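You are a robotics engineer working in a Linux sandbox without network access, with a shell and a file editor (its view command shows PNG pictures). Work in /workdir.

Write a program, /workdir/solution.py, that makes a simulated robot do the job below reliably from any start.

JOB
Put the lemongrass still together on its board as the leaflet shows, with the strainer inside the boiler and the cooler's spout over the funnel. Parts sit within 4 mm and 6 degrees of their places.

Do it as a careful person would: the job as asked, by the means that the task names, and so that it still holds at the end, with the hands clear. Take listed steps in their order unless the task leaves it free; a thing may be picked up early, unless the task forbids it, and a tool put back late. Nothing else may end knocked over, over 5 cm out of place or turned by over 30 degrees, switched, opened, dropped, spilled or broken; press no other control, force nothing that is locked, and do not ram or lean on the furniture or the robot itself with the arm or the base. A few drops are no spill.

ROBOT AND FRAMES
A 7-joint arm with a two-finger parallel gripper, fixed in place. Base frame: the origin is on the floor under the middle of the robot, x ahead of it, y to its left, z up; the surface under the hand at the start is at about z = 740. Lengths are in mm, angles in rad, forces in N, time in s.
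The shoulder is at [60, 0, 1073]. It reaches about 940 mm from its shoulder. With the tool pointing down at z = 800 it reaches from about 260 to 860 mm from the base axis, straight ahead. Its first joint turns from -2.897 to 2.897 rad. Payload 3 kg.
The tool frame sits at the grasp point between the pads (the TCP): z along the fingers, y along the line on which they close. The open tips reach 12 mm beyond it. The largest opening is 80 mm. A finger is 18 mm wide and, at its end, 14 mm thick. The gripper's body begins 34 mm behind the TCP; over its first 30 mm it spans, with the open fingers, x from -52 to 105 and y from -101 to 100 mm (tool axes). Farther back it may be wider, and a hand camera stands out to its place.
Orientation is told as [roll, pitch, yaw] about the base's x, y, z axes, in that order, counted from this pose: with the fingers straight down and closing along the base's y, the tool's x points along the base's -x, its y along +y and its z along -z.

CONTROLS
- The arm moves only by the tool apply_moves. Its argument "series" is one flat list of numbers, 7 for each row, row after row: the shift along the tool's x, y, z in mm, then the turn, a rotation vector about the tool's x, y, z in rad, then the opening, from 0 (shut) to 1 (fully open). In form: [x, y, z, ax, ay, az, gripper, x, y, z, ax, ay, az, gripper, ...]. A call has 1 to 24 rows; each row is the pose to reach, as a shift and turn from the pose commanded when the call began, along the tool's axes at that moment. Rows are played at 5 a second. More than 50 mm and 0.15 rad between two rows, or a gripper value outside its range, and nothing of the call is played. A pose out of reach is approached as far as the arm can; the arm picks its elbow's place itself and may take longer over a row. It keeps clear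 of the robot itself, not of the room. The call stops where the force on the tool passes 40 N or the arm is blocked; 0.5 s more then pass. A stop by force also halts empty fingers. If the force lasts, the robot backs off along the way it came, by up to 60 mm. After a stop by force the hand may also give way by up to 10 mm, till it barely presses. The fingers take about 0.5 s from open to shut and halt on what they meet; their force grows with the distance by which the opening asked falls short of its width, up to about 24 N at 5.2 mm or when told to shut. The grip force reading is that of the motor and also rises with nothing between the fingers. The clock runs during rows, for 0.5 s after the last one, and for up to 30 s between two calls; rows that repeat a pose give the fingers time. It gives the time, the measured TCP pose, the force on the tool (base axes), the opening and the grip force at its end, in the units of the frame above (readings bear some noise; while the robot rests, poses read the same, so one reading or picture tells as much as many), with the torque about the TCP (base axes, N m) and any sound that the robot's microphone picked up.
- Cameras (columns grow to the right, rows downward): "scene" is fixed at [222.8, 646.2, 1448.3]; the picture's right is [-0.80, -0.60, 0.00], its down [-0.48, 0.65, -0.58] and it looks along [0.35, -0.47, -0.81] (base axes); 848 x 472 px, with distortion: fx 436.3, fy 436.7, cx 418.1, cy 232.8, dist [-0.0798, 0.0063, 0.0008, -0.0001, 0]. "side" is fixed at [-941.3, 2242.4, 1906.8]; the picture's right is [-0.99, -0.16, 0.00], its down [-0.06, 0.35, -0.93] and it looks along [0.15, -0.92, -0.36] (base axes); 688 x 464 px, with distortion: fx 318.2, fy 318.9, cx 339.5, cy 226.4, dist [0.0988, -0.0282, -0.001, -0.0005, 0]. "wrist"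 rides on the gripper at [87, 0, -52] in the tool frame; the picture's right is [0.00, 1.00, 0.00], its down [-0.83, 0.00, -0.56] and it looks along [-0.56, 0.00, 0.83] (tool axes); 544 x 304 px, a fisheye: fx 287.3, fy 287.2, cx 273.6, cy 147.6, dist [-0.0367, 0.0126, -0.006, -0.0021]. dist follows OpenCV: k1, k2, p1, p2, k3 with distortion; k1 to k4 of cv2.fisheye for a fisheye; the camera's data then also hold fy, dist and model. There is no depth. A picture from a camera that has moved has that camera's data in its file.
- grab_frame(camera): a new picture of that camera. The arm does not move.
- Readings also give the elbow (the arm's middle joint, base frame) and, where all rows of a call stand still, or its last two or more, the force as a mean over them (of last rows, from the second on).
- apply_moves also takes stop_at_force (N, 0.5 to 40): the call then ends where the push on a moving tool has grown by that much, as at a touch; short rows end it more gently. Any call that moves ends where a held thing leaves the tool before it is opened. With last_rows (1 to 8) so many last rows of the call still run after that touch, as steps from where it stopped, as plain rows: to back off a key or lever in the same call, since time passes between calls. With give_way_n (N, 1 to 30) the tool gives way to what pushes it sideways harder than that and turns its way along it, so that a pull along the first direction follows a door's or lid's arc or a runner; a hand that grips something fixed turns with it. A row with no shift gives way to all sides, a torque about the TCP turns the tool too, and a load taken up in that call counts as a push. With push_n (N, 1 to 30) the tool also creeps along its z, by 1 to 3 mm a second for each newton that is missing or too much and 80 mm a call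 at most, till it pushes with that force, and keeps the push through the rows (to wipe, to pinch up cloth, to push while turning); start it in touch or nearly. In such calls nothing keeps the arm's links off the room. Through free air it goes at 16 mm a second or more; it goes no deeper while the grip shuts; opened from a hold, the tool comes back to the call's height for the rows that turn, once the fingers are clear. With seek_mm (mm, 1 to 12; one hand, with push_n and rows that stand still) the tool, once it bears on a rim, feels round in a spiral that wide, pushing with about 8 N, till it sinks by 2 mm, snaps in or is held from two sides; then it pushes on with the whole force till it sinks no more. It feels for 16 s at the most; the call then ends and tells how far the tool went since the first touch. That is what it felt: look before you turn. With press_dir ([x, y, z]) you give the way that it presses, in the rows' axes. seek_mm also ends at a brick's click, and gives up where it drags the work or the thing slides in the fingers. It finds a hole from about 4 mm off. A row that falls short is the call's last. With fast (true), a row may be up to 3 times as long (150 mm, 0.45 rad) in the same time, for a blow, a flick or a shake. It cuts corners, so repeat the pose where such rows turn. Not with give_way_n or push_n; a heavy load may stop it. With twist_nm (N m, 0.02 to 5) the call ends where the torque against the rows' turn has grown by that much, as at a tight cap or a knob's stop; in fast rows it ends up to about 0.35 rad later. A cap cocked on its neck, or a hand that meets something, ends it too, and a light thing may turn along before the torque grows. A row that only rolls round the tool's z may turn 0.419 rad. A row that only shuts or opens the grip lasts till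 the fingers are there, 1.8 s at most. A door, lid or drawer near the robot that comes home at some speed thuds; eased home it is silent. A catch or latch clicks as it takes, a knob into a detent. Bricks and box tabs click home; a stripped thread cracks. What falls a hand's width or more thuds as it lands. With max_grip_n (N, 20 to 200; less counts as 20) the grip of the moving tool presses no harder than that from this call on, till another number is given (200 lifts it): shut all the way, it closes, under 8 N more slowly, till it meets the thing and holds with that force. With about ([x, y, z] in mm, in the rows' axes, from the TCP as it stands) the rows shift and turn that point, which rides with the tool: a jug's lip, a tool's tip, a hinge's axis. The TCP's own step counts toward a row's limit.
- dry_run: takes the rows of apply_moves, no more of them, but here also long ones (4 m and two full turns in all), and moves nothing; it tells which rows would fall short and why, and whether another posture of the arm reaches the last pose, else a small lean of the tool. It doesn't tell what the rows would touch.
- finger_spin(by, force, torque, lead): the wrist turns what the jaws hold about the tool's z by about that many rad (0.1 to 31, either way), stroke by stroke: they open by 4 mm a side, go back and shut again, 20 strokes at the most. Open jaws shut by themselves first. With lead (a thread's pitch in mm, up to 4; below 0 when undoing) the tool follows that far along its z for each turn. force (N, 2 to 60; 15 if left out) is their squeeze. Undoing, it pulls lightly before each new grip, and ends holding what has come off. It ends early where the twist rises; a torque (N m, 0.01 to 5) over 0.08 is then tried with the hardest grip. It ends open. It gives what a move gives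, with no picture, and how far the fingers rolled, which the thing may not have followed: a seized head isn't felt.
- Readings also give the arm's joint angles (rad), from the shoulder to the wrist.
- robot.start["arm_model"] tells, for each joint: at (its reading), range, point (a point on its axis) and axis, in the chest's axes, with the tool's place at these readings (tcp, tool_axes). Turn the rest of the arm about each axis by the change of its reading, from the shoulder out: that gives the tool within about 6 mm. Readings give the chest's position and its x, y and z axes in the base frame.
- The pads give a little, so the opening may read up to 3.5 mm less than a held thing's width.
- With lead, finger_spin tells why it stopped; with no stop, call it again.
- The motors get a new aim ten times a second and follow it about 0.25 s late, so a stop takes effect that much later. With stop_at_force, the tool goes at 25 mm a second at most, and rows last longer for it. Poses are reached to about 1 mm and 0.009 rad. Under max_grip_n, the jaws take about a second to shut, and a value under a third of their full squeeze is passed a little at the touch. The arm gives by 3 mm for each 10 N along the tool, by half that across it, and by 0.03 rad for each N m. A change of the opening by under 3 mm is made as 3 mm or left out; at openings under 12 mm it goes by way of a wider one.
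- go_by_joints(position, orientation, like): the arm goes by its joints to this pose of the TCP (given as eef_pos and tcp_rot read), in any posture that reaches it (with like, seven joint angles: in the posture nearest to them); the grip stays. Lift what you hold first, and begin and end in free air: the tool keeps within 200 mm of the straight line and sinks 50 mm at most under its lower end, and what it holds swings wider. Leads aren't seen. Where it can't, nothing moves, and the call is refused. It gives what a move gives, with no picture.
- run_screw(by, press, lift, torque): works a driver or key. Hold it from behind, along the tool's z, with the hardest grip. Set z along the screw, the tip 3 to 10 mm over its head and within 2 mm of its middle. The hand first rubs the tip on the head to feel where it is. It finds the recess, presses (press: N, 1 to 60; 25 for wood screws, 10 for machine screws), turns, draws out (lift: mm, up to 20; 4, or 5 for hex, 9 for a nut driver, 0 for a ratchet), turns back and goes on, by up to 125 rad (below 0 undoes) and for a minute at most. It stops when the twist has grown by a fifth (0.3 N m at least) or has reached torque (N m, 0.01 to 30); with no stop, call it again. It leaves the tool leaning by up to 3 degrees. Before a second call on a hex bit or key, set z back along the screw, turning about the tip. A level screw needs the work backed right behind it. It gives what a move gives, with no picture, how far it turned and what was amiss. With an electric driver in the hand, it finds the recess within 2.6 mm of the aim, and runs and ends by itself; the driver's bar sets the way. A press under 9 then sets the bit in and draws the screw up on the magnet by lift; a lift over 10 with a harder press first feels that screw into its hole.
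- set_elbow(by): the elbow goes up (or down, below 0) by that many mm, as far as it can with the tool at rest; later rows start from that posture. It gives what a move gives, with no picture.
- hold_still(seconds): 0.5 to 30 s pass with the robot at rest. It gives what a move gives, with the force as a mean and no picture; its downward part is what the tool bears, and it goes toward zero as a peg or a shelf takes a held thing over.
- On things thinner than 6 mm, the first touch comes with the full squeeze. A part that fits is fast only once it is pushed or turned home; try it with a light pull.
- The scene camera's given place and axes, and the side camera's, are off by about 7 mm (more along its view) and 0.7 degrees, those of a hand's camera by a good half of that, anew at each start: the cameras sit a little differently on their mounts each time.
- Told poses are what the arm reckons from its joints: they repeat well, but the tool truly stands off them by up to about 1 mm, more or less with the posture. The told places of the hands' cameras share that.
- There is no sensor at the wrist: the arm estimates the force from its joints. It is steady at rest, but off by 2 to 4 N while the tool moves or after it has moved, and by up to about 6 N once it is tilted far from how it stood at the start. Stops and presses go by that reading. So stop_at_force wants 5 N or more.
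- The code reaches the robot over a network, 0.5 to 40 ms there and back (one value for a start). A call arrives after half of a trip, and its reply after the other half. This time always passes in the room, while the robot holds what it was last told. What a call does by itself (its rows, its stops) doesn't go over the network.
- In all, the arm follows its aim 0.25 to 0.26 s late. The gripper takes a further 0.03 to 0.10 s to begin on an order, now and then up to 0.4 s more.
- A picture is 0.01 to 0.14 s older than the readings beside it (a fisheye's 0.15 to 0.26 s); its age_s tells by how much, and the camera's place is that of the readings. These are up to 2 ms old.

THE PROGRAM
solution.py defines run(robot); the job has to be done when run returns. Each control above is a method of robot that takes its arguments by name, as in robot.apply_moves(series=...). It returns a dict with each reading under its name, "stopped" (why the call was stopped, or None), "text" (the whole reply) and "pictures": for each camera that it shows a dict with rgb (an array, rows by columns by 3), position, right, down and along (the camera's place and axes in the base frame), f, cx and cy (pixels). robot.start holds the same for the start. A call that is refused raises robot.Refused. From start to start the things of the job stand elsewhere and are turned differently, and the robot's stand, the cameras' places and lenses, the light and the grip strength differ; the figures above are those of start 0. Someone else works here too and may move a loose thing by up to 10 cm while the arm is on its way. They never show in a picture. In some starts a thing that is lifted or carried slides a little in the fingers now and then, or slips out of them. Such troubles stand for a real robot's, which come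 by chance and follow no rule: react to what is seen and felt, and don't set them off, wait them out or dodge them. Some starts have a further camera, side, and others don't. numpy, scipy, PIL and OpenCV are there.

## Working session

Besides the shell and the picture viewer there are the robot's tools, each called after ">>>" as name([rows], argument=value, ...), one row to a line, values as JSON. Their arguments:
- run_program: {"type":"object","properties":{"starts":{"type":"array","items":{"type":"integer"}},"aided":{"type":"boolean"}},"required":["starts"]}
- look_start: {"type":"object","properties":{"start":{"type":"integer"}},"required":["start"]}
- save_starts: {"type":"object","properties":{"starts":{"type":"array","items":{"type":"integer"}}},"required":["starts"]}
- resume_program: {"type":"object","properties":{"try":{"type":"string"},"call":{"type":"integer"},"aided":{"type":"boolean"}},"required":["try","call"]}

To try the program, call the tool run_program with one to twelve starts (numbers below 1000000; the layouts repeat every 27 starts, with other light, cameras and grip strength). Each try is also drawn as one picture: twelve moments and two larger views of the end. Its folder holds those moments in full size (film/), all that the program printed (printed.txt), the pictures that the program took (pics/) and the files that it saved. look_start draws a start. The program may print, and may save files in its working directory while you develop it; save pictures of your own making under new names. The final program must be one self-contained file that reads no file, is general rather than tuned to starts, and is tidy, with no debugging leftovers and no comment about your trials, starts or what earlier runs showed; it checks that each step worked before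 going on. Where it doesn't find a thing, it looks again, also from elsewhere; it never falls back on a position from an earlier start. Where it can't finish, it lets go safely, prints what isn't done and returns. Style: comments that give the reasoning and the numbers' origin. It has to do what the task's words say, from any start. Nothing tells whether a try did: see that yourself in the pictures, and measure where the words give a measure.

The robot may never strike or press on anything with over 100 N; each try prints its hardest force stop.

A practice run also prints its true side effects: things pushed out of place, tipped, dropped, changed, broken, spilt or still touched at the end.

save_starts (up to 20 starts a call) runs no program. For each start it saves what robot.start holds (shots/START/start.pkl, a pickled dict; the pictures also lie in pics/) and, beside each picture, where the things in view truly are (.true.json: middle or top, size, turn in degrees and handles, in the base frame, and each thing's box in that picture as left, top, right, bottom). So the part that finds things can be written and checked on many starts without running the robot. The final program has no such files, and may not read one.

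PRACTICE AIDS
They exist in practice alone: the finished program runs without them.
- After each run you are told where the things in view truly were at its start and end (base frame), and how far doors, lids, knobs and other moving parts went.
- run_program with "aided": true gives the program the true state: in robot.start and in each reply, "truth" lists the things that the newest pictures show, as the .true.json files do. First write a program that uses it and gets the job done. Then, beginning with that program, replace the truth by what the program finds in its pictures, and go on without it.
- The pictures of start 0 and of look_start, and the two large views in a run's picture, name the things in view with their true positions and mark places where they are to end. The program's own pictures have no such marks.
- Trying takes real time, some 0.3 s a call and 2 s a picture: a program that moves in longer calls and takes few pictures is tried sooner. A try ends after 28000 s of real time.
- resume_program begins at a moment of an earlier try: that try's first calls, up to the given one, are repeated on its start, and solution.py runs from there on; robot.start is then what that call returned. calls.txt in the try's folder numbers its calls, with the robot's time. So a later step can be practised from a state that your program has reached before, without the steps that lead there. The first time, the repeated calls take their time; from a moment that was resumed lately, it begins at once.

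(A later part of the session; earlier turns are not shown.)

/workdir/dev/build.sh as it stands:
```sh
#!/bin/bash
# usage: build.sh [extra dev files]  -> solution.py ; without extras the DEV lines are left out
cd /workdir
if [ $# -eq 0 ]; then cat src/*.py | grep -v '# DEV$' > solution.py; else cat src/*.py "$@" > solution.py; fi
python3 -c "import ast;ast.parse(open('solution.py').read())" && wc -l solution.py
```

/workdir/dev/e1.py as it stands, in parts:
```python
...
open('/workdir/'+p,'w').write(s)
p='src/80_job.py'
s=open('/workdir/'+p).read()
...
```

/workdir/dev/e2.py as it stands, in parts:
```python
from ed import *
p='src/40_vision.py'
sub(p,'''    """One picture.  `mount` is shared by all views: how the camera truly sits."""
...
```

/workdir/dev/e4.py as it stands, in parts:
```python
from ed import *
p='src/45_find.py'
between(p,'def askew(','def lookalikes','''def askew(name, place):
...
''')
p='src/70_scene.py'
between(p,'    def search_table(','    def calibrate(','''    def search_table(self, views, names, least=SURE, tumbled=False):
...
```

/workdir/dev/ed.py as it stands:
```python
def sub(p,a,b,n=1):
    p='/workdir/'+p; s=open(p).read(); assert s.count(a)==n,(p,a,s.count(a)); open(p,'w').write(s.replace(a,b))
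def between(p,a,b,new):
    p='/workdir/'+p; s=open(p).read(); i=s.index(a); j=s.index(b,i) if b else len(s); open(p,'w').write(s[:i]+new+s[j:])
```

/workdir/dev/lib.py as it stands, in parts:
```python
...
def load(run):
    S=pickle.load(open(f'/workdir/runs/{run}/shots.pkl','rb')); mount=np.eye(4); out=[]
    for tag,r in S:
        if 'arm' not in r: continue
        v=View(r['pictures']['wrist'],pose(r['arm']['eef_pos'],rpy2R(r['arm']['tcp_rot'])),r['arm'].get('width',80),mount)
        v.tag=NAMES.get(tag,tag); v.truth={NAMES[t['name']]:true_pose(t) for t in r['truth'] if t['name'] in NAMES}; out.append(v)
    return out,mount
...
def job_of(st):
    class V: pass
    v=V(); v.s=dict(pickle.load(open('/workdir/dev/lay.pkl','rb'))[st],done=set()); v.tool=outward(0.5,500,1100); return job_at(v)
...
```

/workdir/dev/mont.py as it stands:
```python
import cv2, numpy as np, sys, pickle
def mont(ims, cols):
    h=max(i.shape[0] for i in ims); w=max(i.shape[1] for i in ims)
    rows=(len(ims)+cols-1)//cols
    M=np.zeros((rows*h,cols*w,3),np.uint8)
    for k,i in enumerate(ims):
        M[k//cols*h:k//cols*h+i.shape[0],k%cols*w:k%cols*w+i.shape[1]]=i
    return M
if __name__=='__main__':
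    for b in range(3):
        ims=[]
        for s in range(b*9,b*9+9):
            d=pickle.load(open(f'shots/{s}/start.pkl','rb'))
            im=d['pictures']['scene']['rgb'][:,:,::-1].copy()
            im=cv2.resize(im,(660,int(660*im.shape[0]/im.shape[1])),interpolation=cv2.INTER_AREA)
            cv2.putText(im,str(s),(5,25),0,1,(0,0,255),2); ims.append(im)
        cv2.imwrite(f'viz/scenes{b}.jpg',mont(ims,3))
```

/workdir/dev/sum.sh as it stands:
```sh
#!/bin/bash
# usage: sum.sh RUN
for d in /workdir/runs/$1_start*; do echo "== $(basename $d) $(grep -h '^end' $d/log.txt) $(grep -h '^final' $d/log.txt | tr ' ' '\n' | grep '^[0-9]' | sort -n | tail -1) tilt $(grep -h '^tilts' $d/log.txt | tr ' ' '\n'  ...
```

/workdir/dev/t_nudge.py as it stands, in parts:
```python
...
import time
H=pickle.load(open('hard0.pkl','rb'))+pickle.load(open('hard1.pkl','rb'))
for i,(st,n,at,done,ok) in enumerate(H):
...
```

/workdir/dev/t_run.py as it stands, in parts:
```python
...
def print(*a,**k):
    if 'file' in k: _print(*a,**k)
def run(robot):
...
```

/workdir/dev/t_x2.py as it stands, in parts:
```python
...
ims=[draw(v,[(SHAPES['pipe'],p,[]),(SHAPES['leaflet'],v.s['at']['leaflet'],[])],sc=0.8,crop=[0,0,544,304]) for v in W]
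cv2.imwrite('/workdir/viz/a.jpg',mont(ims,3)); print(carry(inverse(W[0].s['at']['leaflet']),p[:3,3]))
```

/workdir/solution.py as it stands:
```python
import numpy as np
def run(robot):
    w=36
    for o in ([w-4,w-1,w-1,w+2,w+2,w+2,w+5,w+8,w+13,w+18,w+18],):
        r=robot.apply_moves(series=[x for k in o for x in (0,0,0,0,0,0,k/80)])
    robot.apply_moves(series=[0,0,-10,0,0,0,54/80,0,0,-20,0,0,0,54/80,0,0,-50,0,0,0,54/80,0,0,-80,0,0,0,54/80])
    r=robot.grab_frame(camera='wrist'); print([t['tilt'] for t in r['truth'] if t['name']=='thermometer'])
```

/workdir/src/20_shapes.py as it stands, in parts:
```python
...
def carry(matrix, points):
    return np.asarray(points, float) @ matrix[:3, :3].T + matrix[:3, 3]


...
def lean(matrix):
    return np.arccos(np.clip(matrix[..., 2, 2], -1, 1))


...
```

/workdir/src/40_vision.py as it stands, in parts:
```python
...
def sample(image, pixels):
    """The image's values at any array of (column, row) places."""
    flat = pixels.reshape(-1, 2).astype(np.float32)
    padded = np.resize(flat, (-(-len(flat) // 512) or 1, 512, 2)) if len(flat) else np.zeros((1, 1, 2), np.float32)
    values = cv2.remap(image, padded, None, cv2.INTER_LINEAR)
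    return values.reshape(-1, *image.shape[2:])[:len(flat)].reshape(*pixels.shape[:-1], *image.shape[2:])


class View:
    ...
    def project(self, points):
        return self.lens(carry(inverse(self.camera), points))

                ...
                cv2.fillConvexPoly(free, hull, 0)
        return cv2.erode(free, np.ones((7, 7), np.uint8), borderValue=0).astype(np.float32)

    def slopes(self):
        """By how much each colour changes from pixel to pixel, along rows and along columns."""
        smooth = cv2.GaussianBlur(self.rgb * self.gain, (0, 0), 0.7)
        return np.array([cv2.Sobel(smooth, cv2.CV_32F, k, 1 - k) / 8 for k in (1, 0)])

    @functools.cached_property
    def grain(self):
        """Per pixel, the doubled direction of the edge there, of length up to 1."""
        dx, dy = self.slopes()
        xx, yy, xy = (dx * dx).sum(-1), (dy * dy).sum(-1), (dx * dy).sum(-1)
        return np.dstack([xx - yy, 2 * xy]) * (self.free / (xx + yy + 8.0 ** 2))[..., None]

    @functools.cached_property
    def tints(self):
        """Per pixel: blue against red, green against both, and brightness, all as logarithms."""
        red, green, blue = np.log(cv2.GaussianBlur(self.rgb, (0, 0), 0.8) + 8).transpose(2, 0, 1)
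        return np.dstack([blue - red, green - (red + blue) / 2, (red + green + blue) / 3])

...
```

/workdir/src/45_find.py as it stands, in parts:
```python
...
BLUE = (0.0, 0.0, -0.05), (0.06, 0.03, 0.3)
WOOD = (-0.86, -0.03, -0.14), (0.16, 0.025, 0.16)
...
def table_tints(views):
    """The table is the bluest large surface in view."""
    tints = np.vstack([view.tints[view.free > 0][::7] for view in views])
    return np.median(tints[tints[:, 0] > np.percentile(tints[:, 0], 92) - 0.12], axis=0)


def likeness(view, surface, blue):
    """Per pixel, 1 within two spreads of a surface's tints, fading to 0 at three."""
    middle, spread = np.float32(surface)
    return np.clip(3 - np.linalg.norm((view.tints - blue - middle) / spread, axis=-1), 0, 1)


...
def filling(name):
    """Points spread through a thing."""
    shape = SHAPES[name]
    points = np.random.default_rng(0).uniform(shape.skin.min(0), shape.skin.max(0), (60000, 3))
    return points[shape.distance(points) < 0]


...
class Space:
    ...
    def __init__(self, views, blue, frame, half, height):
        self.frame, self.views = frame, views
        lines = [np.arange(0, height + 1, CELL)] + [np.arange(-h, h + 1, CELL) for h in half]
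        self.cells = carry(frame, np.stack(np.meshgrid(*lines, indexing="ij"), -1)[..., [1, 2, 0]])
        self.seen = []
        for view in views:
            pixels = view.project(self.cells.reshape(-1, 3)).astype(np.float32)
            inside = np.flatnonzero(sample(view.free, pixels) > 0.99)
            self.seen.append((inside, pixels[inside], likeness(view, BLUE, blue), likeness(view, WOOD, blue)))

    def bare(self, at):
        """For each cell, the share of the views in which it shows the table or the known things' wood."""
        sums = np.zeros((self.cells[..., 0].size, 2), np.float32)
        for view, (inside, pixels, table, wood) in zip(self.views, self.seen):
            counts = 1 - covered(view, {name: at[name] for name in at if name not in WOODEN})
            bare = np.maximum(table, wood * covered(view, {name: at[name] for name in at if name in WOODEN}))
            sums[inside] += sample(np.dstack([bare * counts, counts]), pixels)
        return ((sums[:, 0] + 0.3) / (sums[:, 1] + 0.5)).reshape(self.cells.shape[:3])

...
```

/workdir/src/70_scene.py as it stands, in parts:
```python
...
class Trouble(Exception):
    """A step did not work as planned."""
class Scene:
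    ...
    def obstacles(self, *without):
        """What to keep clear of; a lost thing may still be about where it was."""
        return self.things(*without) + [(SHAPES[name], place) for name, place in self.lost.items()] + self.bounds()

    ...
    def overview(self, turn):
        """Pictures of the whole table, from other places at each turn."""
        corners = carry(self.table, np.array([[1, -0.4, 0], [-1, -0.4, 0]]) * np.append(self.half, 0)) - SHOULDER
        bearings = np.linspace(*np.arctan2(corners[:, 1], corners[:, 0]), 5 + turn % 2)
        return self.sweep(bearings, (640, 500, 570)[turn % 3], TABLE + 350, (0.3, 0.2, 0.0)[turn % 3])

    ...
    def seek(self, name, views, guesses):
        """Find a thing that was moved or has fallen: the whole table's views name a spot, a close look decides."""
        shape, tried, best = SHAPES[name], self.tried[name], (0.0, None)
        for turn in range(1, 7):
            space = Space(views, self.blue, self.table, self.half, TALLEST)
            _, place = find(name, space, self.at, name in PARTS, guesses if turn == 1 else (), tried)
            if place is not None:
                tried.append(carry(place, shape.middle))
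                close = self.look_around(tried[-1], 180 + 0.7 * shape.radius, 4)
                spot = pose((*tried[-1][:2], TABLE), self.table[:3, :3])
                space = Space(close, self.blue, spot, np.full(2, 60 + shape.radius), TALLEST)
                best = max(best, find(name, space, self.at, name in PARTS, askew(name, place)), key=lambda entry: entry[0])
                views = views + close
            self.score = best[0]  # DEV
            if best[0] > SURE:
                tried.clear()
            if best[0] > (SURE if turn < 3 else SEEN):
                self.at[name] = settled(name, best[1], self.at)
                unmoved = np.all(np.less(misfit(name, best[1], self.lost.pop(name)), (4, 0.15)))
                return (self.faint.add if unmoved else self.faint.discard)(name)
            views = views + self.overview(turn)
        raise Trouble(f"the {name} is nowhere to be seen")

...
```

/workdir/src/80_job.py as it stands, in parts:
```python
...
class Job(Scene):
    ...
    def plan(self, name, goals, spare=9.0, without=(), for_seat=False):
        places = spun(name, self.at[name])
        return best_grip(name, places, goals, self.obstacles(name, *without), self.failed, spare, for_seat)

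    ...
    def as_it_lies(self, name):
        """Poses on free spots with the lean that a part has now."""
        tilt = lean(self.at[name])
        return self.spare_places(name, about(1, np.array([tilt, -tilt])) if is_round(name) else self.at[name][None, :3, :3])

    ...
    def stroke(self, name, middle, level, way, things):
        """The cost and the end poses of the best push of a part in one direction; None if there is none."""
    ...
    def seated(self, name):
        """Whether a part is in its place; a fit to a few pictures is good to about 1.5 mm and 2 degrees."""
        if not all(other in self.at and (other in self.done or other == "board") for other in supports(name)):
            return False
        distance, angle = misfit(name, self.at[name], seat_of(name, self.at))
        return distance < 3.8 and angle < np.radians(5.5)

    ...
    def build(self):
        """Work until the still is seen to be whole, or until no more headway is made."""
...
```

>>> resume_program(try="028_start47", call=285, aided=true)

```text
start 47: the program ran to its end; ended at 560 s after 3 calls; force stops 0; side effects: none; picture: runs/031_start47/film.png
truly, at the start (base frame, mm): still board middle [341.0, 431.0, 799.0], turned -51.0 degrees; spirit lamp middle [339.0, 774.0, 758.0], turned 67.0 degrees; black pot stand middle [9.0, 590.0, 764.0], turned 33.0 degrees; copper boiler middle [195.0, 645.0, 780.0], turned 21.0 degrees; lemongrass strainer middle [62.0, 747.0, 771.0], turned 81.0 degrees; copper dome middle [188.0, 838.0, 781.0], turned 37.0 degrees; amber bottle middle [202.0, 383.0, 769.0], turned -163.0 degrees; small funnel middle [343.0, 225.0, 758.0], turned 32.0 degrees; copper cooler middle [477.0, 178.0, 791.0], turned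 174.0 degrees; copper pipe middle [499.0, 477.0, 769.0], turned -11.0 degrees; thermometer middle [700.0, 344.0, 756.0], turned -87.0 degrees
truly, at the end (base frame, mm): still board middle [341.0, 431.0, 799.0], turned -51.0 degrees; black pot stand middle [287.0, 498.0, 782.0], turned 12.0 degrees; copper boiler middle [287.0, 498.0, 839.0], turned 15.0 degrees; copper dome middle [286.0, 498.0, 902.0], turned 31.0 degrees; amber bottle middle [412.0, 343.0, 787.0], turned -35.0 degrees; small funnel middle [412.0, 344.0, 819.0], turned -50.0 degrees; copper cooler middle [381.0, 382.0, 891.0], turned -51.0 degrees; copper pipe middle [326.0, 448.0, 958.0], turned -51.0 degrees; thermometer middle [299.0, 482.0, 991.0], turned -93.0 degrees; leaflet middle [615.0, 626.0, 873.0], turned -41.0 degrees
[10]
```

>>> resume_program(try="028_start40", call=282, aided=true)

```text
start 40: the program ran to its end; ended at 536 s after 3 calls; force stops 0; side effects: none; picture: runs/032_start40/film.png
truly, at the start (base frame, mm): still board middle [559.0, 276.0, 799.0], turned -45.0 degrees; spirit lamp middle [507.0, 93.0, 758.0], turned -100.0 degrees; black pot stand middle [284.0, 344.0, 764.0], turned 97.0 degrees; copper boiler middle [443.0, 493.0, 780.0], turned -46.0 degrees; lemongrass strainer middle [228.0, 457.0, 771.0], turned 92.0 degrees; copper dome middle [348.0, 625.0, 781.0], turned 152.0 degrees; amber bottle middle [605.0, 79.0, 769.0], turned 23.0 degrees; small funnel middle [689.0, 301.0, 758.0], turned 148.0 degrees; copper cooler middle [683.0, -39.0, 791.0], turned -58.0 degrees; copper pipe middle [719.0, 24.0, 769.0], turned 136.0 degrees; thermometer middle [763.0, 222.0, 756.0], turned 86.0 degrees
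truly, at the end (base frame, mm): still board middle [559.0, 276.0, 799.0], turned -45.0 degrees; black pot stand middle [499.0, 337.0, 782.0], turned 111.0 degrees; copper boiler middle [500.0, 337.0, 839.0], turned -46.0 degrees; copper dome middle [500.0, 337.0, 902.0], turned 152.0 degrees; amber bottle middle [638.0, 197.0, 787.0], turned 23.0 degrees; small funnel middle [637.0, 198.0, 819.0], turned 43.0 degrees; copper cooler middle [603.0, 231.0, 891.0], turned -44.0 degrees; copper pipe middle [543.0, 292.0, 958.0], turned -46.0 degrees; thermometer middle [515.0, 323.0, 991.0], turned 86.0 degrees; leaflet middle [749.0, 480.0, 873.0], turned -46.0 degrees
[6]
```

```bash
cd /workdir/dev; python3 - <<'EOF'
from ed import *
sub('src/80_job.py','''        return distance < 3.8 and angle < np.radians(5.5)''','''        # The thermometer stands on its tip: it is upright, or it leans on its socket's rim by 6 to 10 degrees.
        return distance < 3.8 and angle < np.radians(4.2 if name == "thermometer" else 5.5)''')
EOF
cd ..; dev/build.sh dev/t_run.py
```

```text
2034 solution.py
```

>>> run_program(starts=[41,57,58,59,60,61,62,63,64,65,66], aided=true)

```text
start 41: the program ran to its end; ended at 875 s after 422 calls; force stops 0; side effects: none; picture: runs/033_start41/film.png
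truly, at the start (base frame, mm): still board middle [494.0, 315.0, 799.0], turned 139.0 degrees; spirit lamp middle [383.0, 226.0, 758.0], turned -51.0 degrees; black pot stand middle [73.0, 589.0, 764.0], turned 129.0 degrees; copper boiler middle [232.0, 445.0, 780.0], turned -52.0 degrees; lemongrass strainer middle [419.0, 623.0, 771.0], turned -161.0 degrees; copper dome middle [283.0, 654.0, 781.0], turned 124.0 degrees; amber bottle middle [662.0, -19.0, 769.0], turned -174.0 degrees; small funnel middle [465.0, 143.0, 758.0], turned -12.0 degrees; copper cooler middle [586.0, 68.0, 791.0], turned 41.0 degrees; copper pipe middle [699.0, 360.0, 769.0], turned 153.0 degrees; thermometer middle [838.0, 223.0, 756.0], turned -115.0 degrees; leaflet middle [783.0, 511.0, 873.0], turned -51.0 degrees; drilled block middle [732.0, 166.0, 748.0], turned -45.0 degrees
truly, at the end (base frame, mm): still board middle [494.0, 315.0, 799.0], turned 139.0 degrees; black pot stand middle [557.0, 259.0, 782.0], turned 103.0 degrees; copper boiler middle [557.0, 259.0, 839.0], turned -48.0 degrees; copper dome middle [557.0, 260.0, 902.0], turned 129.0 degrees; amber bottle middle [411.0, 390.0, 787.0], turned 21.0 degrees; small funnel middle [411.0, 390.0, 819.0], turned -52.0 degrees; copper cooler middle [446.0, 357.0, 891.0], turned 139.0 degrees; copper pipe middle [510.0, 301.0, 958.0], turned 138.0 degrees; thermometer middle [540.0, 273.0, 991.0], turned -110.0 degrees
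10 2

start 57: the program ran to its end; ended at 585 s after 297 calls; force stops 0; side effects: none; picture: runs/033_start57/film.png
truly, at the start (base frame, mm): still board middle [436.0, 387.0, 799.0], turned 137.0 degrees; spirit lamp middle [631.0, 418.0, 758.0], turned 84.0 degrees; black pot stand middle [188.0, 476.0, 764.0], turned 137.0 degrees; copper boiler middle [333.0, 274.0, 780.0], turned 47.0 degrees; lemongrass strainer middle [402.0, 648.0, 771.0], turned 34.0 degrees; copper dome middle [311.0, 687.0, 781.0], turned -40.0 degrees; amber bottle middle [578.0, 50.0, 769.0], turned 75.0 degrees; small funnel middle [400.0, 191.0, 758.0], turned -125.0 degrees; copper cooler middle [711.0, -39.0, 791.0], turned -107.0 degrees; copper pipe middle [646.0, 242.0, 769.0], turned -129.0 degrees; thermometer middle [561.0, 136.0, 756.0], turned -112.0 degrees
truly, at the end (base frame, mm): still board middle [436.0, 387.0, 799.0], turned 137.0 degrees; spirit lamp middle [498.0, 329.0, 776.0], turned 146.0 degrees; black pot stand middle [497.0, 328.0, 782.0], turned 124.0 degrees; copper boiler middle [497.0, 328.0, 839.0], turned 49.0 degrees; lemongrass strainer middle [497.0, 328.0, 870.0], turned 35.0 degrees; copper dome middle [497.0, 326.0, 902.0], turned -39.0 degrees; amber bottle middle [356.0, 464.0, 787.0], turned -58.0 degrees; small funnel middle [356.0, 464.0, 819.0], turned -63.0 degrees; copper cooler middle [390.0, 430.0, 891.0], turned 137.0 degrees; copper pipe middle [452.0, 371.0, 958.0], turned 135.0 degrees; thermometer middle [481.0, 342.0, 991.0], turned -110.0 degrees; leaflet middle [726.0, 545.0, 873.0], turned -47.0 degrees
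10 0

start 58: the program ran to its end; ended at 565 s after 309 calls; force stops 0; side effects: none; picture: runs/033_start58/film.png
truly, at the start (base frame, mm): still board middle [594.0, 382.0, 799.0], turned -45.0 degrees; spirit lamp middle [380.0, 383.0, 758.0], turned 60.0 degrees; black pot stand middle [217.0, 645.0, 764.0], turned 22.0 degrees; copper boiler middle [348.0, 547.0, 780.0], turned -37.0 degrees; lemongrass strainer middle [280.0, 771.0, 771.0], turned -19.0 degrees; copper dome middle [451.0, 720.0, 781.0], turned 175.0 degrees; amber bottle middle [574.0, 160.0, 769.0], turned 121.0 degrees; small funnel middle [756.0, 411.0, 758.0], turned 158.0 degrees; copper cooler middle [468.0, 293.0, 791.0], turned 95.0 degrees; copper pipe middle [737.0, 48.0, 769.0], turned 49.0 degrees; thermometer middle [638.0, 480.0, 756.0], turned -138.0 degrees
truly, at the end (base frame, mm): still board middle [594.0, 382.0, 799.0], turned -45.0 degrees; spirit lamp middle [534.0, 443.0, 776.0], turned 59.0 degrees; black pot stand middle [535.0, 442.0, 782.0], turned 22.0 degrees; copper boiler middle [535.0, 443.0, 839.0], turned -37.0 degrees; lemongrass strainer middle [535.0, 443.0, 870.0], turned -19.0 degrees; copper dome middle [534.0, 444.0, 902.0], turned 145.0 degrees; amber bottle middle [674.0, 303.0, 787.0], turned 121.0 degrees; small funnel middle [674.0, 303.0, 819.0], turned -156.0 degrees; copper cooler middle [639.0, 338.0, 891.0], turned -45.0 degrees; copper pipe middle [578.0, 399.0, 958.0], turned -46.0 degrees; thermometer middle [548.0, 429.0, 991.0], turned -109.0 degrees
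10 0

start 59: the program ran to its end; ended at 611 s after 313 calls; force stops 0; side effects: none; picture: runs/033_start59/film.png
truly, at the start (base frame, mm): still board middle [616.0, 214.0, 799.0], turned -44.0 degrees; spirit lamp middle [528.0, 473.0, 758.0], turned -61.0 degrees; black pot stand middle [367.0, 354.0, 764.0], turned -148.0 degrees; copper boiler middle [453.0, 170.0, 780.0], turned -133.0 degrees; lemongrass strainer middle [287.0, 501.0, 771.0], turned -136.0 degrees; copper dome middle [450.0, 617.0, 781.0], turned -6.0 degrees; amber bottle middle [797.0, 228.0, 769.0], turned -144.0 degrees; small funnel middle [701.0, 295.0, 758.0], turned 127.0 degrees; copper cooler middle [776.0, -140.0, 791.0], turned -3.0 degrees; copper pipe middle [901.0, 167.0, 769.0], turned 120.0 degrees; thermometer middle [668.0, -74.0, 756.0], turned -98.0 degrees
truly, at the end (base frame, mm): still board middle [616.0, 214.0, 799.0], turned -44.0 degrees; spirit lamp middle [554.0, 273.0, 776.0], turned -105.0 degrees; black pot stand middle [555.0, 273.0, 782.0], turned -147.0 degrees; copper boiler middle [555.0, 272.0, 839.0], turned -132.0 degrees; lemongrass strainer middle [555.0, 271.0, 870.0], turned -136.0 degrees; copper dome middle [555.0, 273.0, 902.0], turned -5.0 degrees; amber bottle middle [696.0, 135.0, 787.0], turned -97.0 degrees; small funnel middle [697.0, 135.0, 819.0], turned 83.0 degrees; copper cooler middle [661.0, 169.0, 891.0], turned -44.0 degrees; copper pipe middle [600.0, 230.0, 958.0], turned -44.0 degrees; thermometer middle [570.0, 259.0, 991.0], turned -99.0 degrees; leaflet middle [898.0, 385.0, 873.0], turned -45.0 degrees
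10 0

start 60: the program ran to its end; ended at 784 s after 367 calls; force stops 0; side effects: none; picture: runs/033_start60/film.png
truly, at the start (base frame, mm): still board middle [557.0, 304.0, 799.0], turned -132.0 degrees; spirit lamp middle [364.0, 348.0, 758.0], turned 38.0 degrees; black pot stand middle [115.0, 452.0, 764.0], turned 74.0 degrees; copper boiler middle [337.0, 499.0, 780.0], turned 26.0 degrees; lemongrass strainer middle [273.0, 679.0, 771.0], turned -44.0 degrees; copper dome middle [199.0, 590.0, 781.0], turned -164.0 degrees; amber bottle middle [567.0, 67.0, 769.0], turned 144.0 degrees; small funnel middle [740.0, 325.0, 758.0], turned -8.0 degrees; copper cooler middle [740.0, -109.0, 791.0], turned -38.0 degrees; copper pipe middle [649.0, -13.0, 769.0], turned -150.0 degrees; thermometer middle [878.0, 208.0, 756.0], turned 165.0 degrees
truly, at the end (base frame, mm): still board middle [557.0, 304.0, 799.0], turned -132.0 degrees; black pot stand middle [613.0, 367.0, 782.0], turned 78.0 degrees; copper boiler middle [612.0, 367.0, 839.0], turned 30.0 degrees; lemongrass strainer middle [612.0, 365.0, 870.0], turned -41.0 degrees; copper dome middle [613.0, 366.0, 902.0], turned -161.0 degrees; amber bottle middle [482.0, 220.0, 787.0], turned -57.0 degrees; small funnel middle [483.0, 221.0, 819.0], turned -35.0 degrees; copper cooler middle [514.0, 257.0, 891.0], turned -132.0 degrees; copper pipe middle [571.0, 319.0, 958.0], turned -132.0 degrees; thermometer middle [599.0, 350.0, 991.0], turned 168.0 degrees; leaflet middle [789.0, 494.0, 873.0], turned -45.0 degrees
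10 1

start 61: the program ran to its end; ended at 537 s after 282 calls; force stops 0; side effects: none; picture: runs/033_start61/film.png
truly, at the start (base frame, mm): still board middle [527.0, 422.0, 799.0], turned -132.0 degrees; spirit lamp middle [343.0, 723.0, 758.0], turned 90.0 degrees; black pot stand middle [134.0, 690.0, 764.0], turned -152.0 degrees; copper boiler middle [289.0, 454.0, 780.0], turned -44.0 degrees; lemongrass strainer middle [310.0, 601.0, 771.0], turned -100.0 degrees; copper dome middle [458.0, 765.0, 781.0], turned -28.0 degrees; amber bottle middle [360.0, 287.0, 769.0], turned 119.0 degrees; small funnel middle [583.0, 228.0, 758.0], turned 82.0 degrees; copper cooler middle [672.0, 84.0, 791.0], turned -72.0 degrees; copper pipe middle [735.0, 365.0, 769.0], turned 170.0 degrees; thermometer middle [643.0, 279.0, 756.0], turned -155.0 degrees
truly, at the end (base frame, mm): still board middle [527.0, 422.0, 799.0], turned -132.0 degrees; black pot stand middle [583.0, 484.0, 782.0], turned -167.0 degrees; copper boiler middle [584.0, 485.0, 839.0], turned -42.0 degrees; copper dome middle [583.0, 485.0, 902.0], turned 3.0 degrees; amber bottle middle [451.0, 338.0, 787.0], turned 14.0 degrees; small funnel middle [451.0, 339.0, 819.0], turned 70.0 degrees; copper cooler middle [484.0, 374.0, 891.0], turned -132.0 degrees; copper pipe middle [542.0, 438.0, 958.0], turned -132.0 degrees; thermometer middle [569.0, 470.0, 991.0], turned -137.0 degrees; leaflet middle [801.0, 554.0, 873.0], turned -48.0 degrees
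10 0

start 62: the program ran to its end; ended at 540 s after 282 calls; force stops 0; side effects: none; picture: runs/033_start62/film.png
truly, at the start (base frame, mm): still board middle [481.0, 320.0, 799.0], turned -48.0 degrees; spirit lamp middle [283.0, 320.0, 758.0], turned 70.0 degrees; black pot stand middle [190.0, 430.0, 764.0], turned 68.0 degrees; copper boiler middle [285.0, 536.0, 780.0], turned 128.0 degrees; lemongrass strainer middle [258.0, 722.0, 771.0], turned -174.0 degrees; copper dome middle [386.0, 661.0, 781.0], turned 157.0 degrees; amber bottle middle [635.0, 363.0, 769.0], turned -108.0 degrees; small funnel middle [366.0, 271.0, 758.0], turned 176.0 degrees; copper cooler middle [639.0, -78.0, 791.0], turned -26.0 degrees; copper pipe middle [511.0, 16.0, 769.0], turned 104.0 degrees; thermometer middle [525.0, 118.0, 756.0], turned -149.0 degrees; drilled block middle [697.0, 131.0, 748.0], turned -45.0 degrees
truly, at the end (base frame, mm): still board middle [481.0, 320.0, 799.0], turned -48.0 degrees; black pot stand middle [425.0, 383.0, 782.0], turned 65.0 degrees; copper boiler middle [425.0, 382.0, 839.0], turned 126.0 degrees; copper dome middle [424.0, 383.0, 902.0], turned 155.0 degrees; amber bottle middle [555.0, 237.0, 787.0], turned -78.0 degrees; small funnel middle [556.0, 237.0, 819.0], turned -126.0 degrees; copper cooler middle [523.0, 273.0, 891.0], turned -48.0 degrees; copper pipe middle [466.0, 336.0, 958.0], turned -48.0 degrees; thermometer middle [438.0, 367.0, 991.0], turned -151.0 degrees; leaflet middle [690.0, 557.0, 873.0], turned -48.0 degrees
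10 0

start 63: the program ran to its end; ended at 612 s after 298 calls; force stops 0; side effects: none; picture: runs/033_start63/film.png
truly, at the start (base frame, mm): still board middle [496.0, 194.0, 799.0], turned 149.0 degrees; spirit lamp middle [301.0, 302.0, 758.0], turned -83.0 degrees; black pot stand middle [136.0, 532.0, 764.0], turned -9.0 degrees; copper boiler middle [353.0, 473.0, 780.0], turned -47.0 degrees; lemongrass strainer middle [204.0, 337.0, 771.0], turned -30.0 degrees; copper dome middle [565.0, 360.0, 781.0], turned -40.0 degrees; amber bottle middle [610.0, 5.0, 769.0], turned -14.0 degrees; small funnel middle [558.0, -56.0, 758.0], turned 170.0 degrees; copper cooler middle [659.0, -98.0, 791.0], turned -121.0 degrees; copper pipe middle [673.0, 255.0, 769.0], turned -18.0 degrees; thermometer middle [820.0, 22.0, 760.0], turned -49.0 degrees
truly, at the end (base frame, mm): still board middle [496.0, 194.0, 799.0], turned 149.0 degrees; black pot stand middle [568.0, 151.0, 782.0], turned -9.0 degrees; copper boiler middle [568.0, 152.0, 839.0], turned -48.0 degrees; copper dome middle [569.0, 151.0, 902.0], turned -41.0 degrees; amber bottle middle [399.0, 252.0, 787.0], turned -148.0 degrees; small funnel middle [399.0, 251.0, 819.0], turned 169.0 degrees; copper cooler middle [442.0, 226.0, 891.0], turned 149.0 degrees; copper pipe middle [515.0, 183.0, 958.0], turned 149.0 degrees; thermometer middle [550.0, 162.0, 991.0], turned -50.0 degrees; leaflet middle [832.0, 403.0, 873.0], turned -51.0 degrees
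10 0

start 64: the program ran to its end; ended at 587 s after 303 calls; force stops 0; side effects: none; picture: runs/033_start64/film.png
truly, at the start (base frame, mm): still board middle [491.0, 418.0, 799.0], turned -142.0 degrees; spirit lamp middle [336.0, 435.0, 758.0], turned -45.0 degrees; black pot stand middle [362.0, 554.0, 764.0], turned -38.0 degrees; copper boiler middle [453.0, 651.0, 780.0], turned 51.0 degrees; lemongrass strainer middle [245.0, 502.0, 771.0], turned -8.0 degrees; copper dome middle [301.0, 707.0, 781.0], turned 124.0 degrees; amber bottle middle [574.0, 271.0, 769.0], turned -18.0 degrees; small funnel middle [637.0, 334.0, 758.0], turned -93.0 degrees; copper cooler middle [663.0, 136.0, 791.0], turned -134.0 degrees; copper pipe middle [770.0, 383.0, 769.0], turned 136.0 degrees; thermometer middle [695.0, 497.0, 756.0], turned 52.0 degrees
truly, at the end (base frame, mm): still board middle [491.0, 418.0, 799.0], turned -142.0 degrees; black pot stand middle [557.0, 471.0, 782.0], turned -105.0 degrees; copper boiler middle [558.0, 471.0, 839.0], turned 46.0 degrees; copper dome middle [558.0, 470.0, 902.0], turned 118.0 degrees; amber bottle middle [404.0, 348.0, 787.0], turned -129.0 degrees; small funnel middle [404.0, 349.0, 819.0], turned -145.0 degrees; copper cooler middle [441.0, 378.0, 891.0], turned -142.0 degrees; copper pipe middle [508.0, 431.0, 958.0], turned -142.0 degrees; thermometer middle [540.0, 455.0, 991.0], turned 47.0 degrees
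10 0

start 65: the program ran to its end; ended at 836 s after 396 calls; force stops 0; side effects: none; picture: runs/033_start65/film.png
truly, at the start (base frame, mm): still board middle [648.0, 270.0, 799.0], turned -45.0 degrees; spirit lamp middle [310.0, 322.0, 758.0], turned -92.0 degrees; black pot stand middle [188.0, 383.0, 764.0], turned 101.0 degrees; copper boiler middle [370.0, 438.0, 780.0], turned -18.0 degrees; lemongrass strainer middle [495.0, 520.0, 771.0], turned -54.0 degrees; copper dome middle [273.0, 645.0, 781.0], turned 95.0 degrees; amber bottle middle [481.0, 286.0, 769.0], turned 127.0 degrees; small funnel middle [628.0, 111.0, 758.0], turned 74.0 degrees; copper cooler middle [544.0, 59.0, 791.0], turned -18.0 degrees; copper pipe middle [763.0, -31.0, 769.0], turned -50.0 degrees; thermometer middle [785.0, -185.0, 756.0], turned -80.0 degrees
truly, at the end (base frame, mm): still board middle [648.0, 270.0, 799.0], turned -45.0 degrees; spirit lamp middle [588.0, 330.0, 776.0], turned -106.0 degrees; black pot stand middle [589.0, 330.0, 782.0], turned 101.0 degrees; copper boiler middle [589.0, 330.0, 839.0], turned -18.0 degrees; lemongrass strainer middle [590.0, 330.0, 870.0], turned -58.0 degrees; copper dome middle [588.0, 331.0, 902.0], turned 95.0 degrees; amber bottle middle [727.0, 192.0, 787.0], turned -119.0 degrees; small funnel middle [727.0, 191.0, 819.0], turned 136.0 degrees; copper cooler middle [693.0, 226.0, 891.0], turned -45.0 degrees; copper pipe middle [633.0, 287.0, 958.0], turned -45.0 degrees; thermometer middle [603.0, 317.0, 991.0], turned -79.0 degrees; leaflet middle [804.0, 478.0, 873.0], turned -53.0 degrees
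10 1

start 66: the program ran to its end; ended at 880 s after 431 calls; force stops 0; side effects: none; picture: runs/033_start66/film.png
truly, at the start (base frame, mm): still board middle [506.0, 315.0, 799.0], turned -43.0 degrees; spirit lamp middle [525.0, 546.0, 758.0], turned 43.0 degrees; black pot stand middle [210.0, 452.0, 764.0], turned 178.0 degrees; copper boiler middle [367.0, 496.0, 780.0], turned -49.0 degrees; lemongrass strainer middle [309.0, 329.0, 771.0], turned -163.0 degrees; copper dome middle [346.0, 717.0, 781.0], turned 108.0 degrees; amber bottle middle [436.0, 149.0, 769.0], turned -177.0 degrees; small funnel middle [601.0, 377.0, 758.0], turned -24.0 degrees; copper cooler middle [385.0, 243.0, 791.0], turned 135.0 degrees; copper pipe middle [652.0, 30.0, 769.0], turned -173.0 degrees; thermometer middle [656.0, 432.0, 756.0], turned 107.0 degrees; drilled block middle [732.0, 166.0, 748.0], turned -45.0 degrees
truly, at the end (base frame, mm): still board middle [506.0, 315.0, 799.0], turned -43.0 degrees; spirit lamp middle [444.0, 374.0, 776.0], turned 0.0 degrees; black pot stand middle [444.0, 375.0, 782.0], turned 164.0 degrees; copper boiler middle [445.0, 374.0, 839.0], turned -47.0 degrees; lemongrass strainer middle [446.0, 375.0, 870.0], turned -162.0 degrees; copper dome middle [445.0, 376.0, 902.0], turned 110.0 degrees; amber bottle middle [588.0, 239.0, 787.0], turned -176.0 degrees; small funnel middle [588.0, 239.0, 819.0], turned -67.0 degrees; copper cooler middle [552.0, 272.0, 891.0], turned -43.0 degrees; copper pipe middle [490.0, 332.0, 958.0], turned -44.0 degrees; thermometer middle [461.0, 361.0, 991.0], turned 113.0 degrees
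10 2
```

```bash
cd /workdir; dev/sum.sh 033 110 5
```

```text
== 033_start41 end 10 t 874.8 cpu 114 MB 581 2.2 tilt 0 gain 1.78
TROUBLE 114  13: the held thing left the tool; the (525.4 431.5 848.6)
   seek 155 strainer 0.43 mid (494.8 421.8 774.8) true (496.0 422.0 774.0) tilt 53/53
TROUBLE 198  4: the held thing left the tool; the  (283.7 654.8 840.5)
   seek 242 dome 0.53 err (-0.2 -0.0 0.0) tilt 0/0
== 033_start57 end 10 t 585.3 cpu 69 MB 461 2.0 tilt 0 gain 1.00
== 033_start58 end 10 t 564.9 cpu 73 MB 531 1.9 tilt 0 gain 1.14
== 033_start59 end 10 t 611.0 cpu 74 MB 471 1.3 tilt 0 gain 1.02
== 033_start60 end 10 t 784.2 cpu 93 MB 520 2.0 tilt 0 gain 1.33
   lose 157 bottle err (-26.7 60.0 0.5) tilt 0/0
TROUBLE 159 the bottle could not be taken: things are not where they were (579.2 54.9 878.8)
   seek 200 bottle 0.63 err (0.8 0.3 0.0) tilt 0/0
== 033_start61 end 10 t 537.2 cpu 70 MB 480 1.8 tilt 0 gain 1.09
== 033_start62 end 10 t 540.0 cpu 71 MB 451 1.4 tilt 0 gain 1.02
== 033_start63 end 10 t 611.8 cpu 71 MB 512 2.0 tilt 0 gain 1.00
== 033_start64 end 10 t 587.2 cpu 75 MB 472 1.6 tilt 0 gain 1.11
== 033_start65 end 10 t 835.5 cpu 126 MB 473 1.7 tilt 0 gain 1.00
TROUBLE 214  8: the held thing left the tool; the  (603.0 141.5 844.7)
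   seek 251 cooler 0.62 mid (583.4 173.8 759.5) true (584.0 173.0 759.0) tilt 90/90
== 033_start66 end 10 t 879.8 cpu 107 MB 610 2.0 tilt 0 gain 1.19
   lose 312 thermometer mid (463.6 364.4 990.9) true (462.0 361.0 991.0) tilt 0/9
TROUBLE 312 the thermometer did not stay where it was put (459.9 359.0 1078.9)
   seek 347 thermometer 0.58 mid (462.2 362.0 991.2) true (462.0 361.0 991.0) tilt 7/9
   lose 379 thermometer err (-0.1 -0.1 -0.1) tilt 0/0
TROUBLE 379 the thermometer did not stay where it was put (460.2 360.5 1079.7)
```

```bash
cd /workdir/dev; cat > e5.py <<'EOF'
from ed import *
sub('src/40_vision.py','''    @functools.cached_property
    def tints(self):''','''    def tints(self):''')
p='src/45_find.py'
sub(p,'view.tints[view.free > 0]','view.tints()[view.free > 0]')
sub(p,'''def likeness(view, surface, blue):''','''def likeness(tints, surface):''')
sub(p,'''    return np.clip(3 - np.linalg.norm((view.tints - blue - middle) / spread, axis=-1), 0, 1)''','''    return np.clip(3 - np.linalg.norm((tints - middle) / spread, axis=-1), 0, 1).astype(np.float16)''')
between(p,'''        self.seen = []
''','''    def bare(self''','''        self.seen = []  # kept in short numbers, since there are a million cells
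        for view in views:
            pixels = np.vstack([view.project(layer.reshape(-1, 3)).astype(np.float16) for layer in self.cells])
            inside, tints = np.flatnonzero(sample(view.free, pixels) > 0.99).astype(np.int32), view.tints() - blue
            self.seen.append((inside, pixels[inside], likeness(tints, BLUE), likeness(tints, WOOD)))

''')
sub('src/70_scene.py','''            views = views + self.overview(turn)
        raise Trouble(f"the {name} is nowhere''','''            views = views[-25:] + self.overview(turn)
        raise Trouble(f"the {name} is nowhere''')
EOF
python3 e5.py; /usr/bin/time -f %MKB python3 t_surv.py '029_start5[35]' 1; cat t_reach.py | head -30; cat > t_top.py <<'EOF'
from lib import *
H=pickle.load(open('hard0.pkl','rb'))+pickle.load(open('hard1.pkl','rb')); ims=[]
for i in map(int,sys.argv[1:]):
    st,n,at,done,ok=H[i]; j=job_of(st); c=carry(at[n],SHAPES[n].middle); im=np.full((400,400,3),255,np.uint8)
    P=lambda p:np.rint((p[...,:2]-c[:2])*[1,-1]*0.9+200).astype(np.int32)
    cv2.polylines(im,[P(carry(j.table,np.array([[1,1,0],[1,-1,0],[-1,-1,0],[-1,1,0]])*np.append(j.half,0)))],True,(255,0,0))
    for o,p in at.items():
        for q in P(carry(p,SHAPES[o].skin)): cv2.circle(im,tuple(q),1,(0,0,255) if o==n else (0,130,0) if o in done else (90,90,90),-1)
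    cv2.line(im,(200,200),tuple(P(SHOULDER)),(0,160,255)); cv2.putText(im,'%d %s r%.0f t%.0f'%(i,n[:5],np.linalg.norm((c-SHOULDER)[:2]),np.degrees(lean(at[n]))),(4,16),0,0.6,(0,0,0),2); ims.append(im)
cv2.imwrite('/workdir/viz/a.jpg',mont(ims,4))
EOF
python3 t_top.py 1 7 8 15 16 17 27 28 4 20
```

```text
from lib import *
import time,collections
C=collections.Counter(); out=[]
for st in range(int(sys.argv[1]),27,2):
    rng=np.random.default_rng(st)
    try: j=job_of(st)
    except KeyError: continue
    at0=dict(j.at); still=j.finished_still(); order=list(PARTS)
    for n in ('strainer','bottle','funnel','funnel','cooler','pipe','thermometer','thermometer'):
        j.at={**at0,**{o:still[o] for o in order[:order.index(n)]}}; j.done=set(order[:order.index(n)])
        p=tumble(j,n,rng)
        if p is None: continue
        j.at[n]=p; g=j.plan(n,j.as_it_lies(n),4.0); ok='ok'
        if g is NO_GRIP:
            ok='clear' if j.plan(n,j.as_it_lies(n),4.0,set(PARTS)-j.done-{n}) is not NO_GRIP else 'NO'
            out.append((st,n,dict(j.at),set(j.done),ok))
        C[n,ok]+=1
print(sorted(C.items())); pickle.dump(out,open(f'hard{sys.argv[1]}.pkl','wb'))bash: /usr/bin/time: No such file or directory
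```

View /workdir/viz/a.jpg

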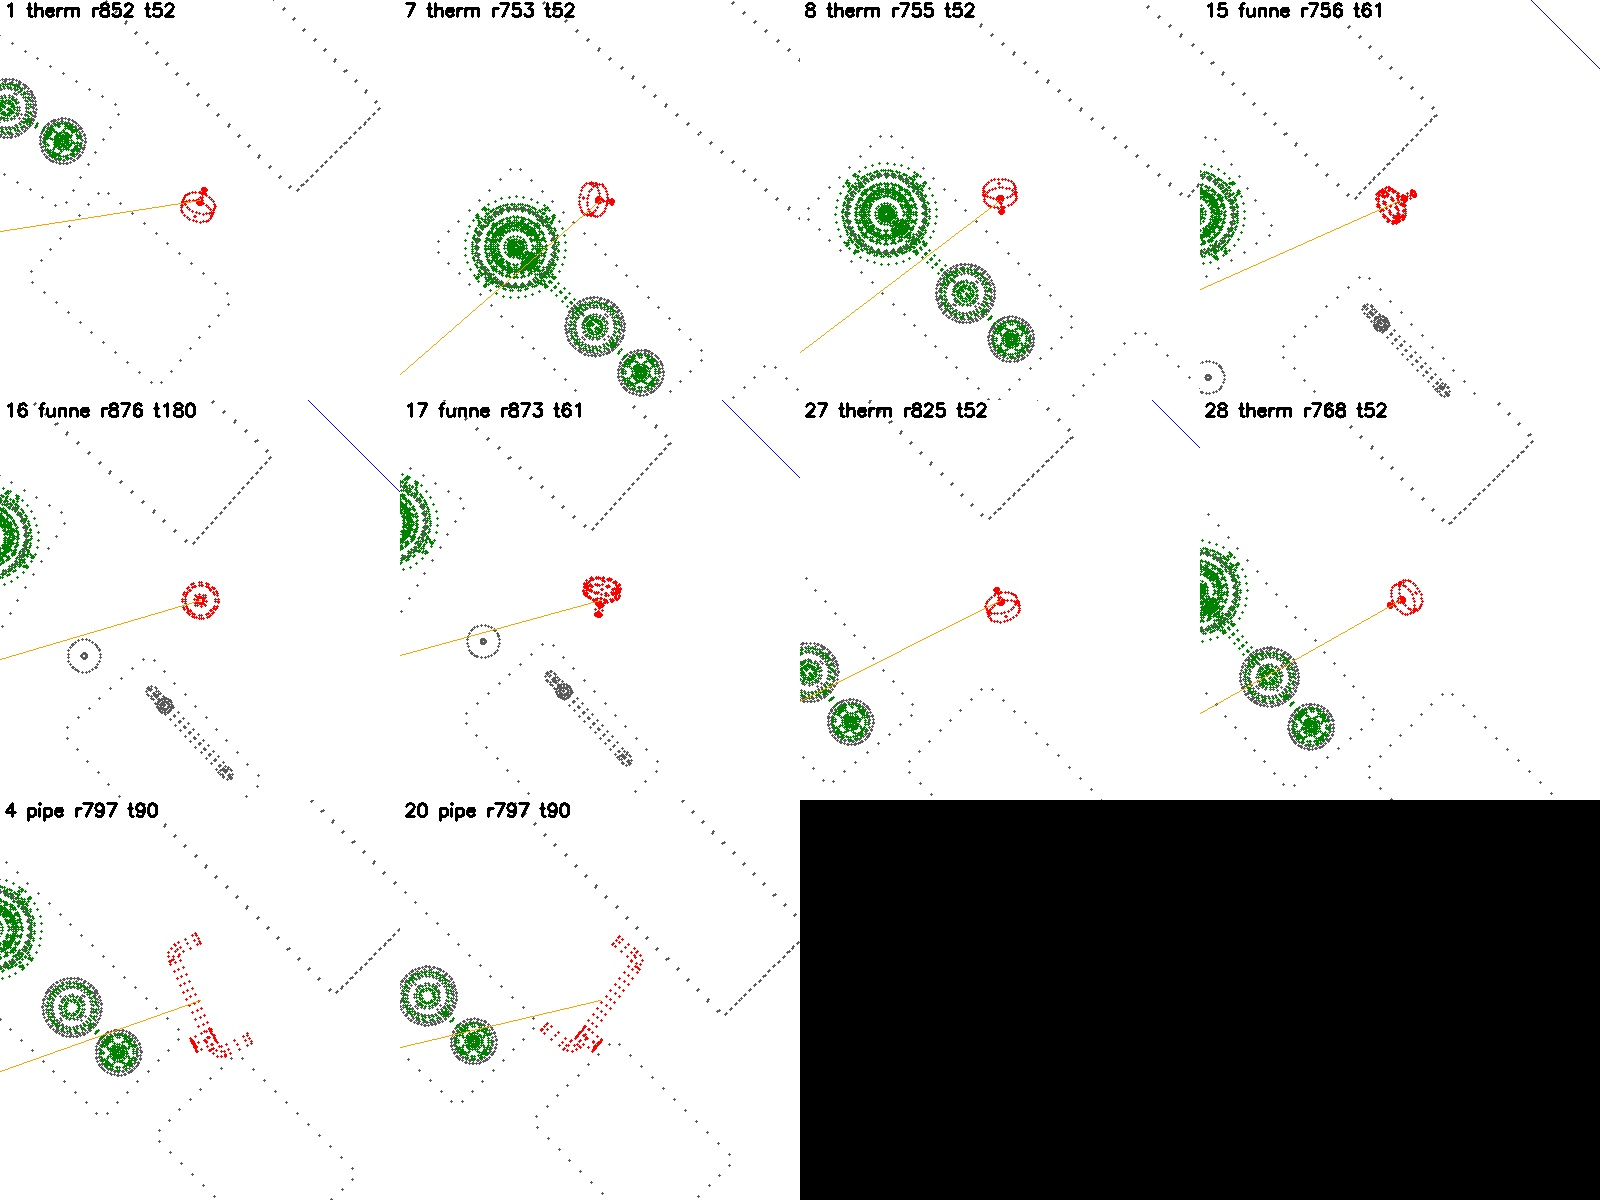

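```bash
cd /workdir/dev; cat > t_undo.py <<'EOF'
from lib import *
H=pickle.load(open('hard0.pkl','rb'))+pickle.load(open('hard1.pkl','rb'))
for i,(st,n,at,done,ok) in enumerate(H):
    if ok!='NO' or i%2!=int(sys.argv[1]): continue
    j=job_of(st); j.at=at; j.done=done; built=[o for o in reversed(PARTS) if o in done]; places=j.as_it_lies(n); loose=list(set(PARTS)-done-{n})
    k=next((k for k in range(1,len(built)) if j.plan(n,places,4.0,built[:k]+loose) is not NO_GRIP),None)
    p=at[n]; mid=carry(p,filling(n).mean(0)); th=j.obstacles(n)
    S=[s for w in SPINS[:,:3,0] if (s:=j.stroke(n,mid,TABLE,w,th))]
    th=j.obstacles(n,*built[:-2],*loose); S2=[s for w in SPINS[:,:3,0] if (s:=j.stroke(n,mid,TABLE,w,th))]
    print(i,n[:5],'r%.0f'%np.linalg.norm((mid-SHOULDER)[:2]),'undo',k,'strokes',len(S),len(S2),end='; ',flush=True)
EOF
(python3 t_undo.py 0 > c0.txt &  python3 t_undo.py 1 > c1.txt; wait); cat c0.txt c1.txt;  python3 t_surv.py '029_start5[35]' 1
```

```text
0 bottl r491 undo 3 strokes 19 23; 2 bottl r550 undo None strokes 5 6; 4 pipe r795 undo 3 strokes 0 1; 6 funne r713 undo None strokes 3 3; 8 therm r759 undo 7 strokes 0 8; 10 coole r437 undo 5 strokes 7 9; 12 therm r780 undo 1 strokes 7 13; 14 funne r650 undo 4 strokes 11 12; 16 funne r876 undo 4 strokes 0 0; 20 pipe r794 undo 1 strokes 0 0; 22 funne r695 undo 1 strokes 3 3; 26 funne r683 undo 4 strokes 3 4; 28 therm r775 undo 1 strokes 0 24; 1 therm r848 undo None strokes 0 0; 5 funne r792 undo None strokes 2 6; 7 therm r749 undo 5 strokes 0 1; 9 funne r649 undo 1 strokes 7 7; 11 therm r690 undo 1 strokes 2 24; 13 pipe r860 undo 4 strokes 1 6; 15 funne r750 undo None strokes 0 3; 17 funne r875 undo None strokes 0 0; 19 funne r696 undo None strokes 3 4; 21 bottl r476 undo 3 strokes 1 3; 23 therm r748 undo 2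 strokes 6 9; 25 funne r680 undo 5 strokes 1 2; 27 therm r824 undo 2 strokes 0 15; 29 pipe r764 undo None strokes 1 2; 53 ok mount 0.4 leaf 2.6/0.3 35s
55 ok mount 0.0 leaf 3.2/0.2 27s
```

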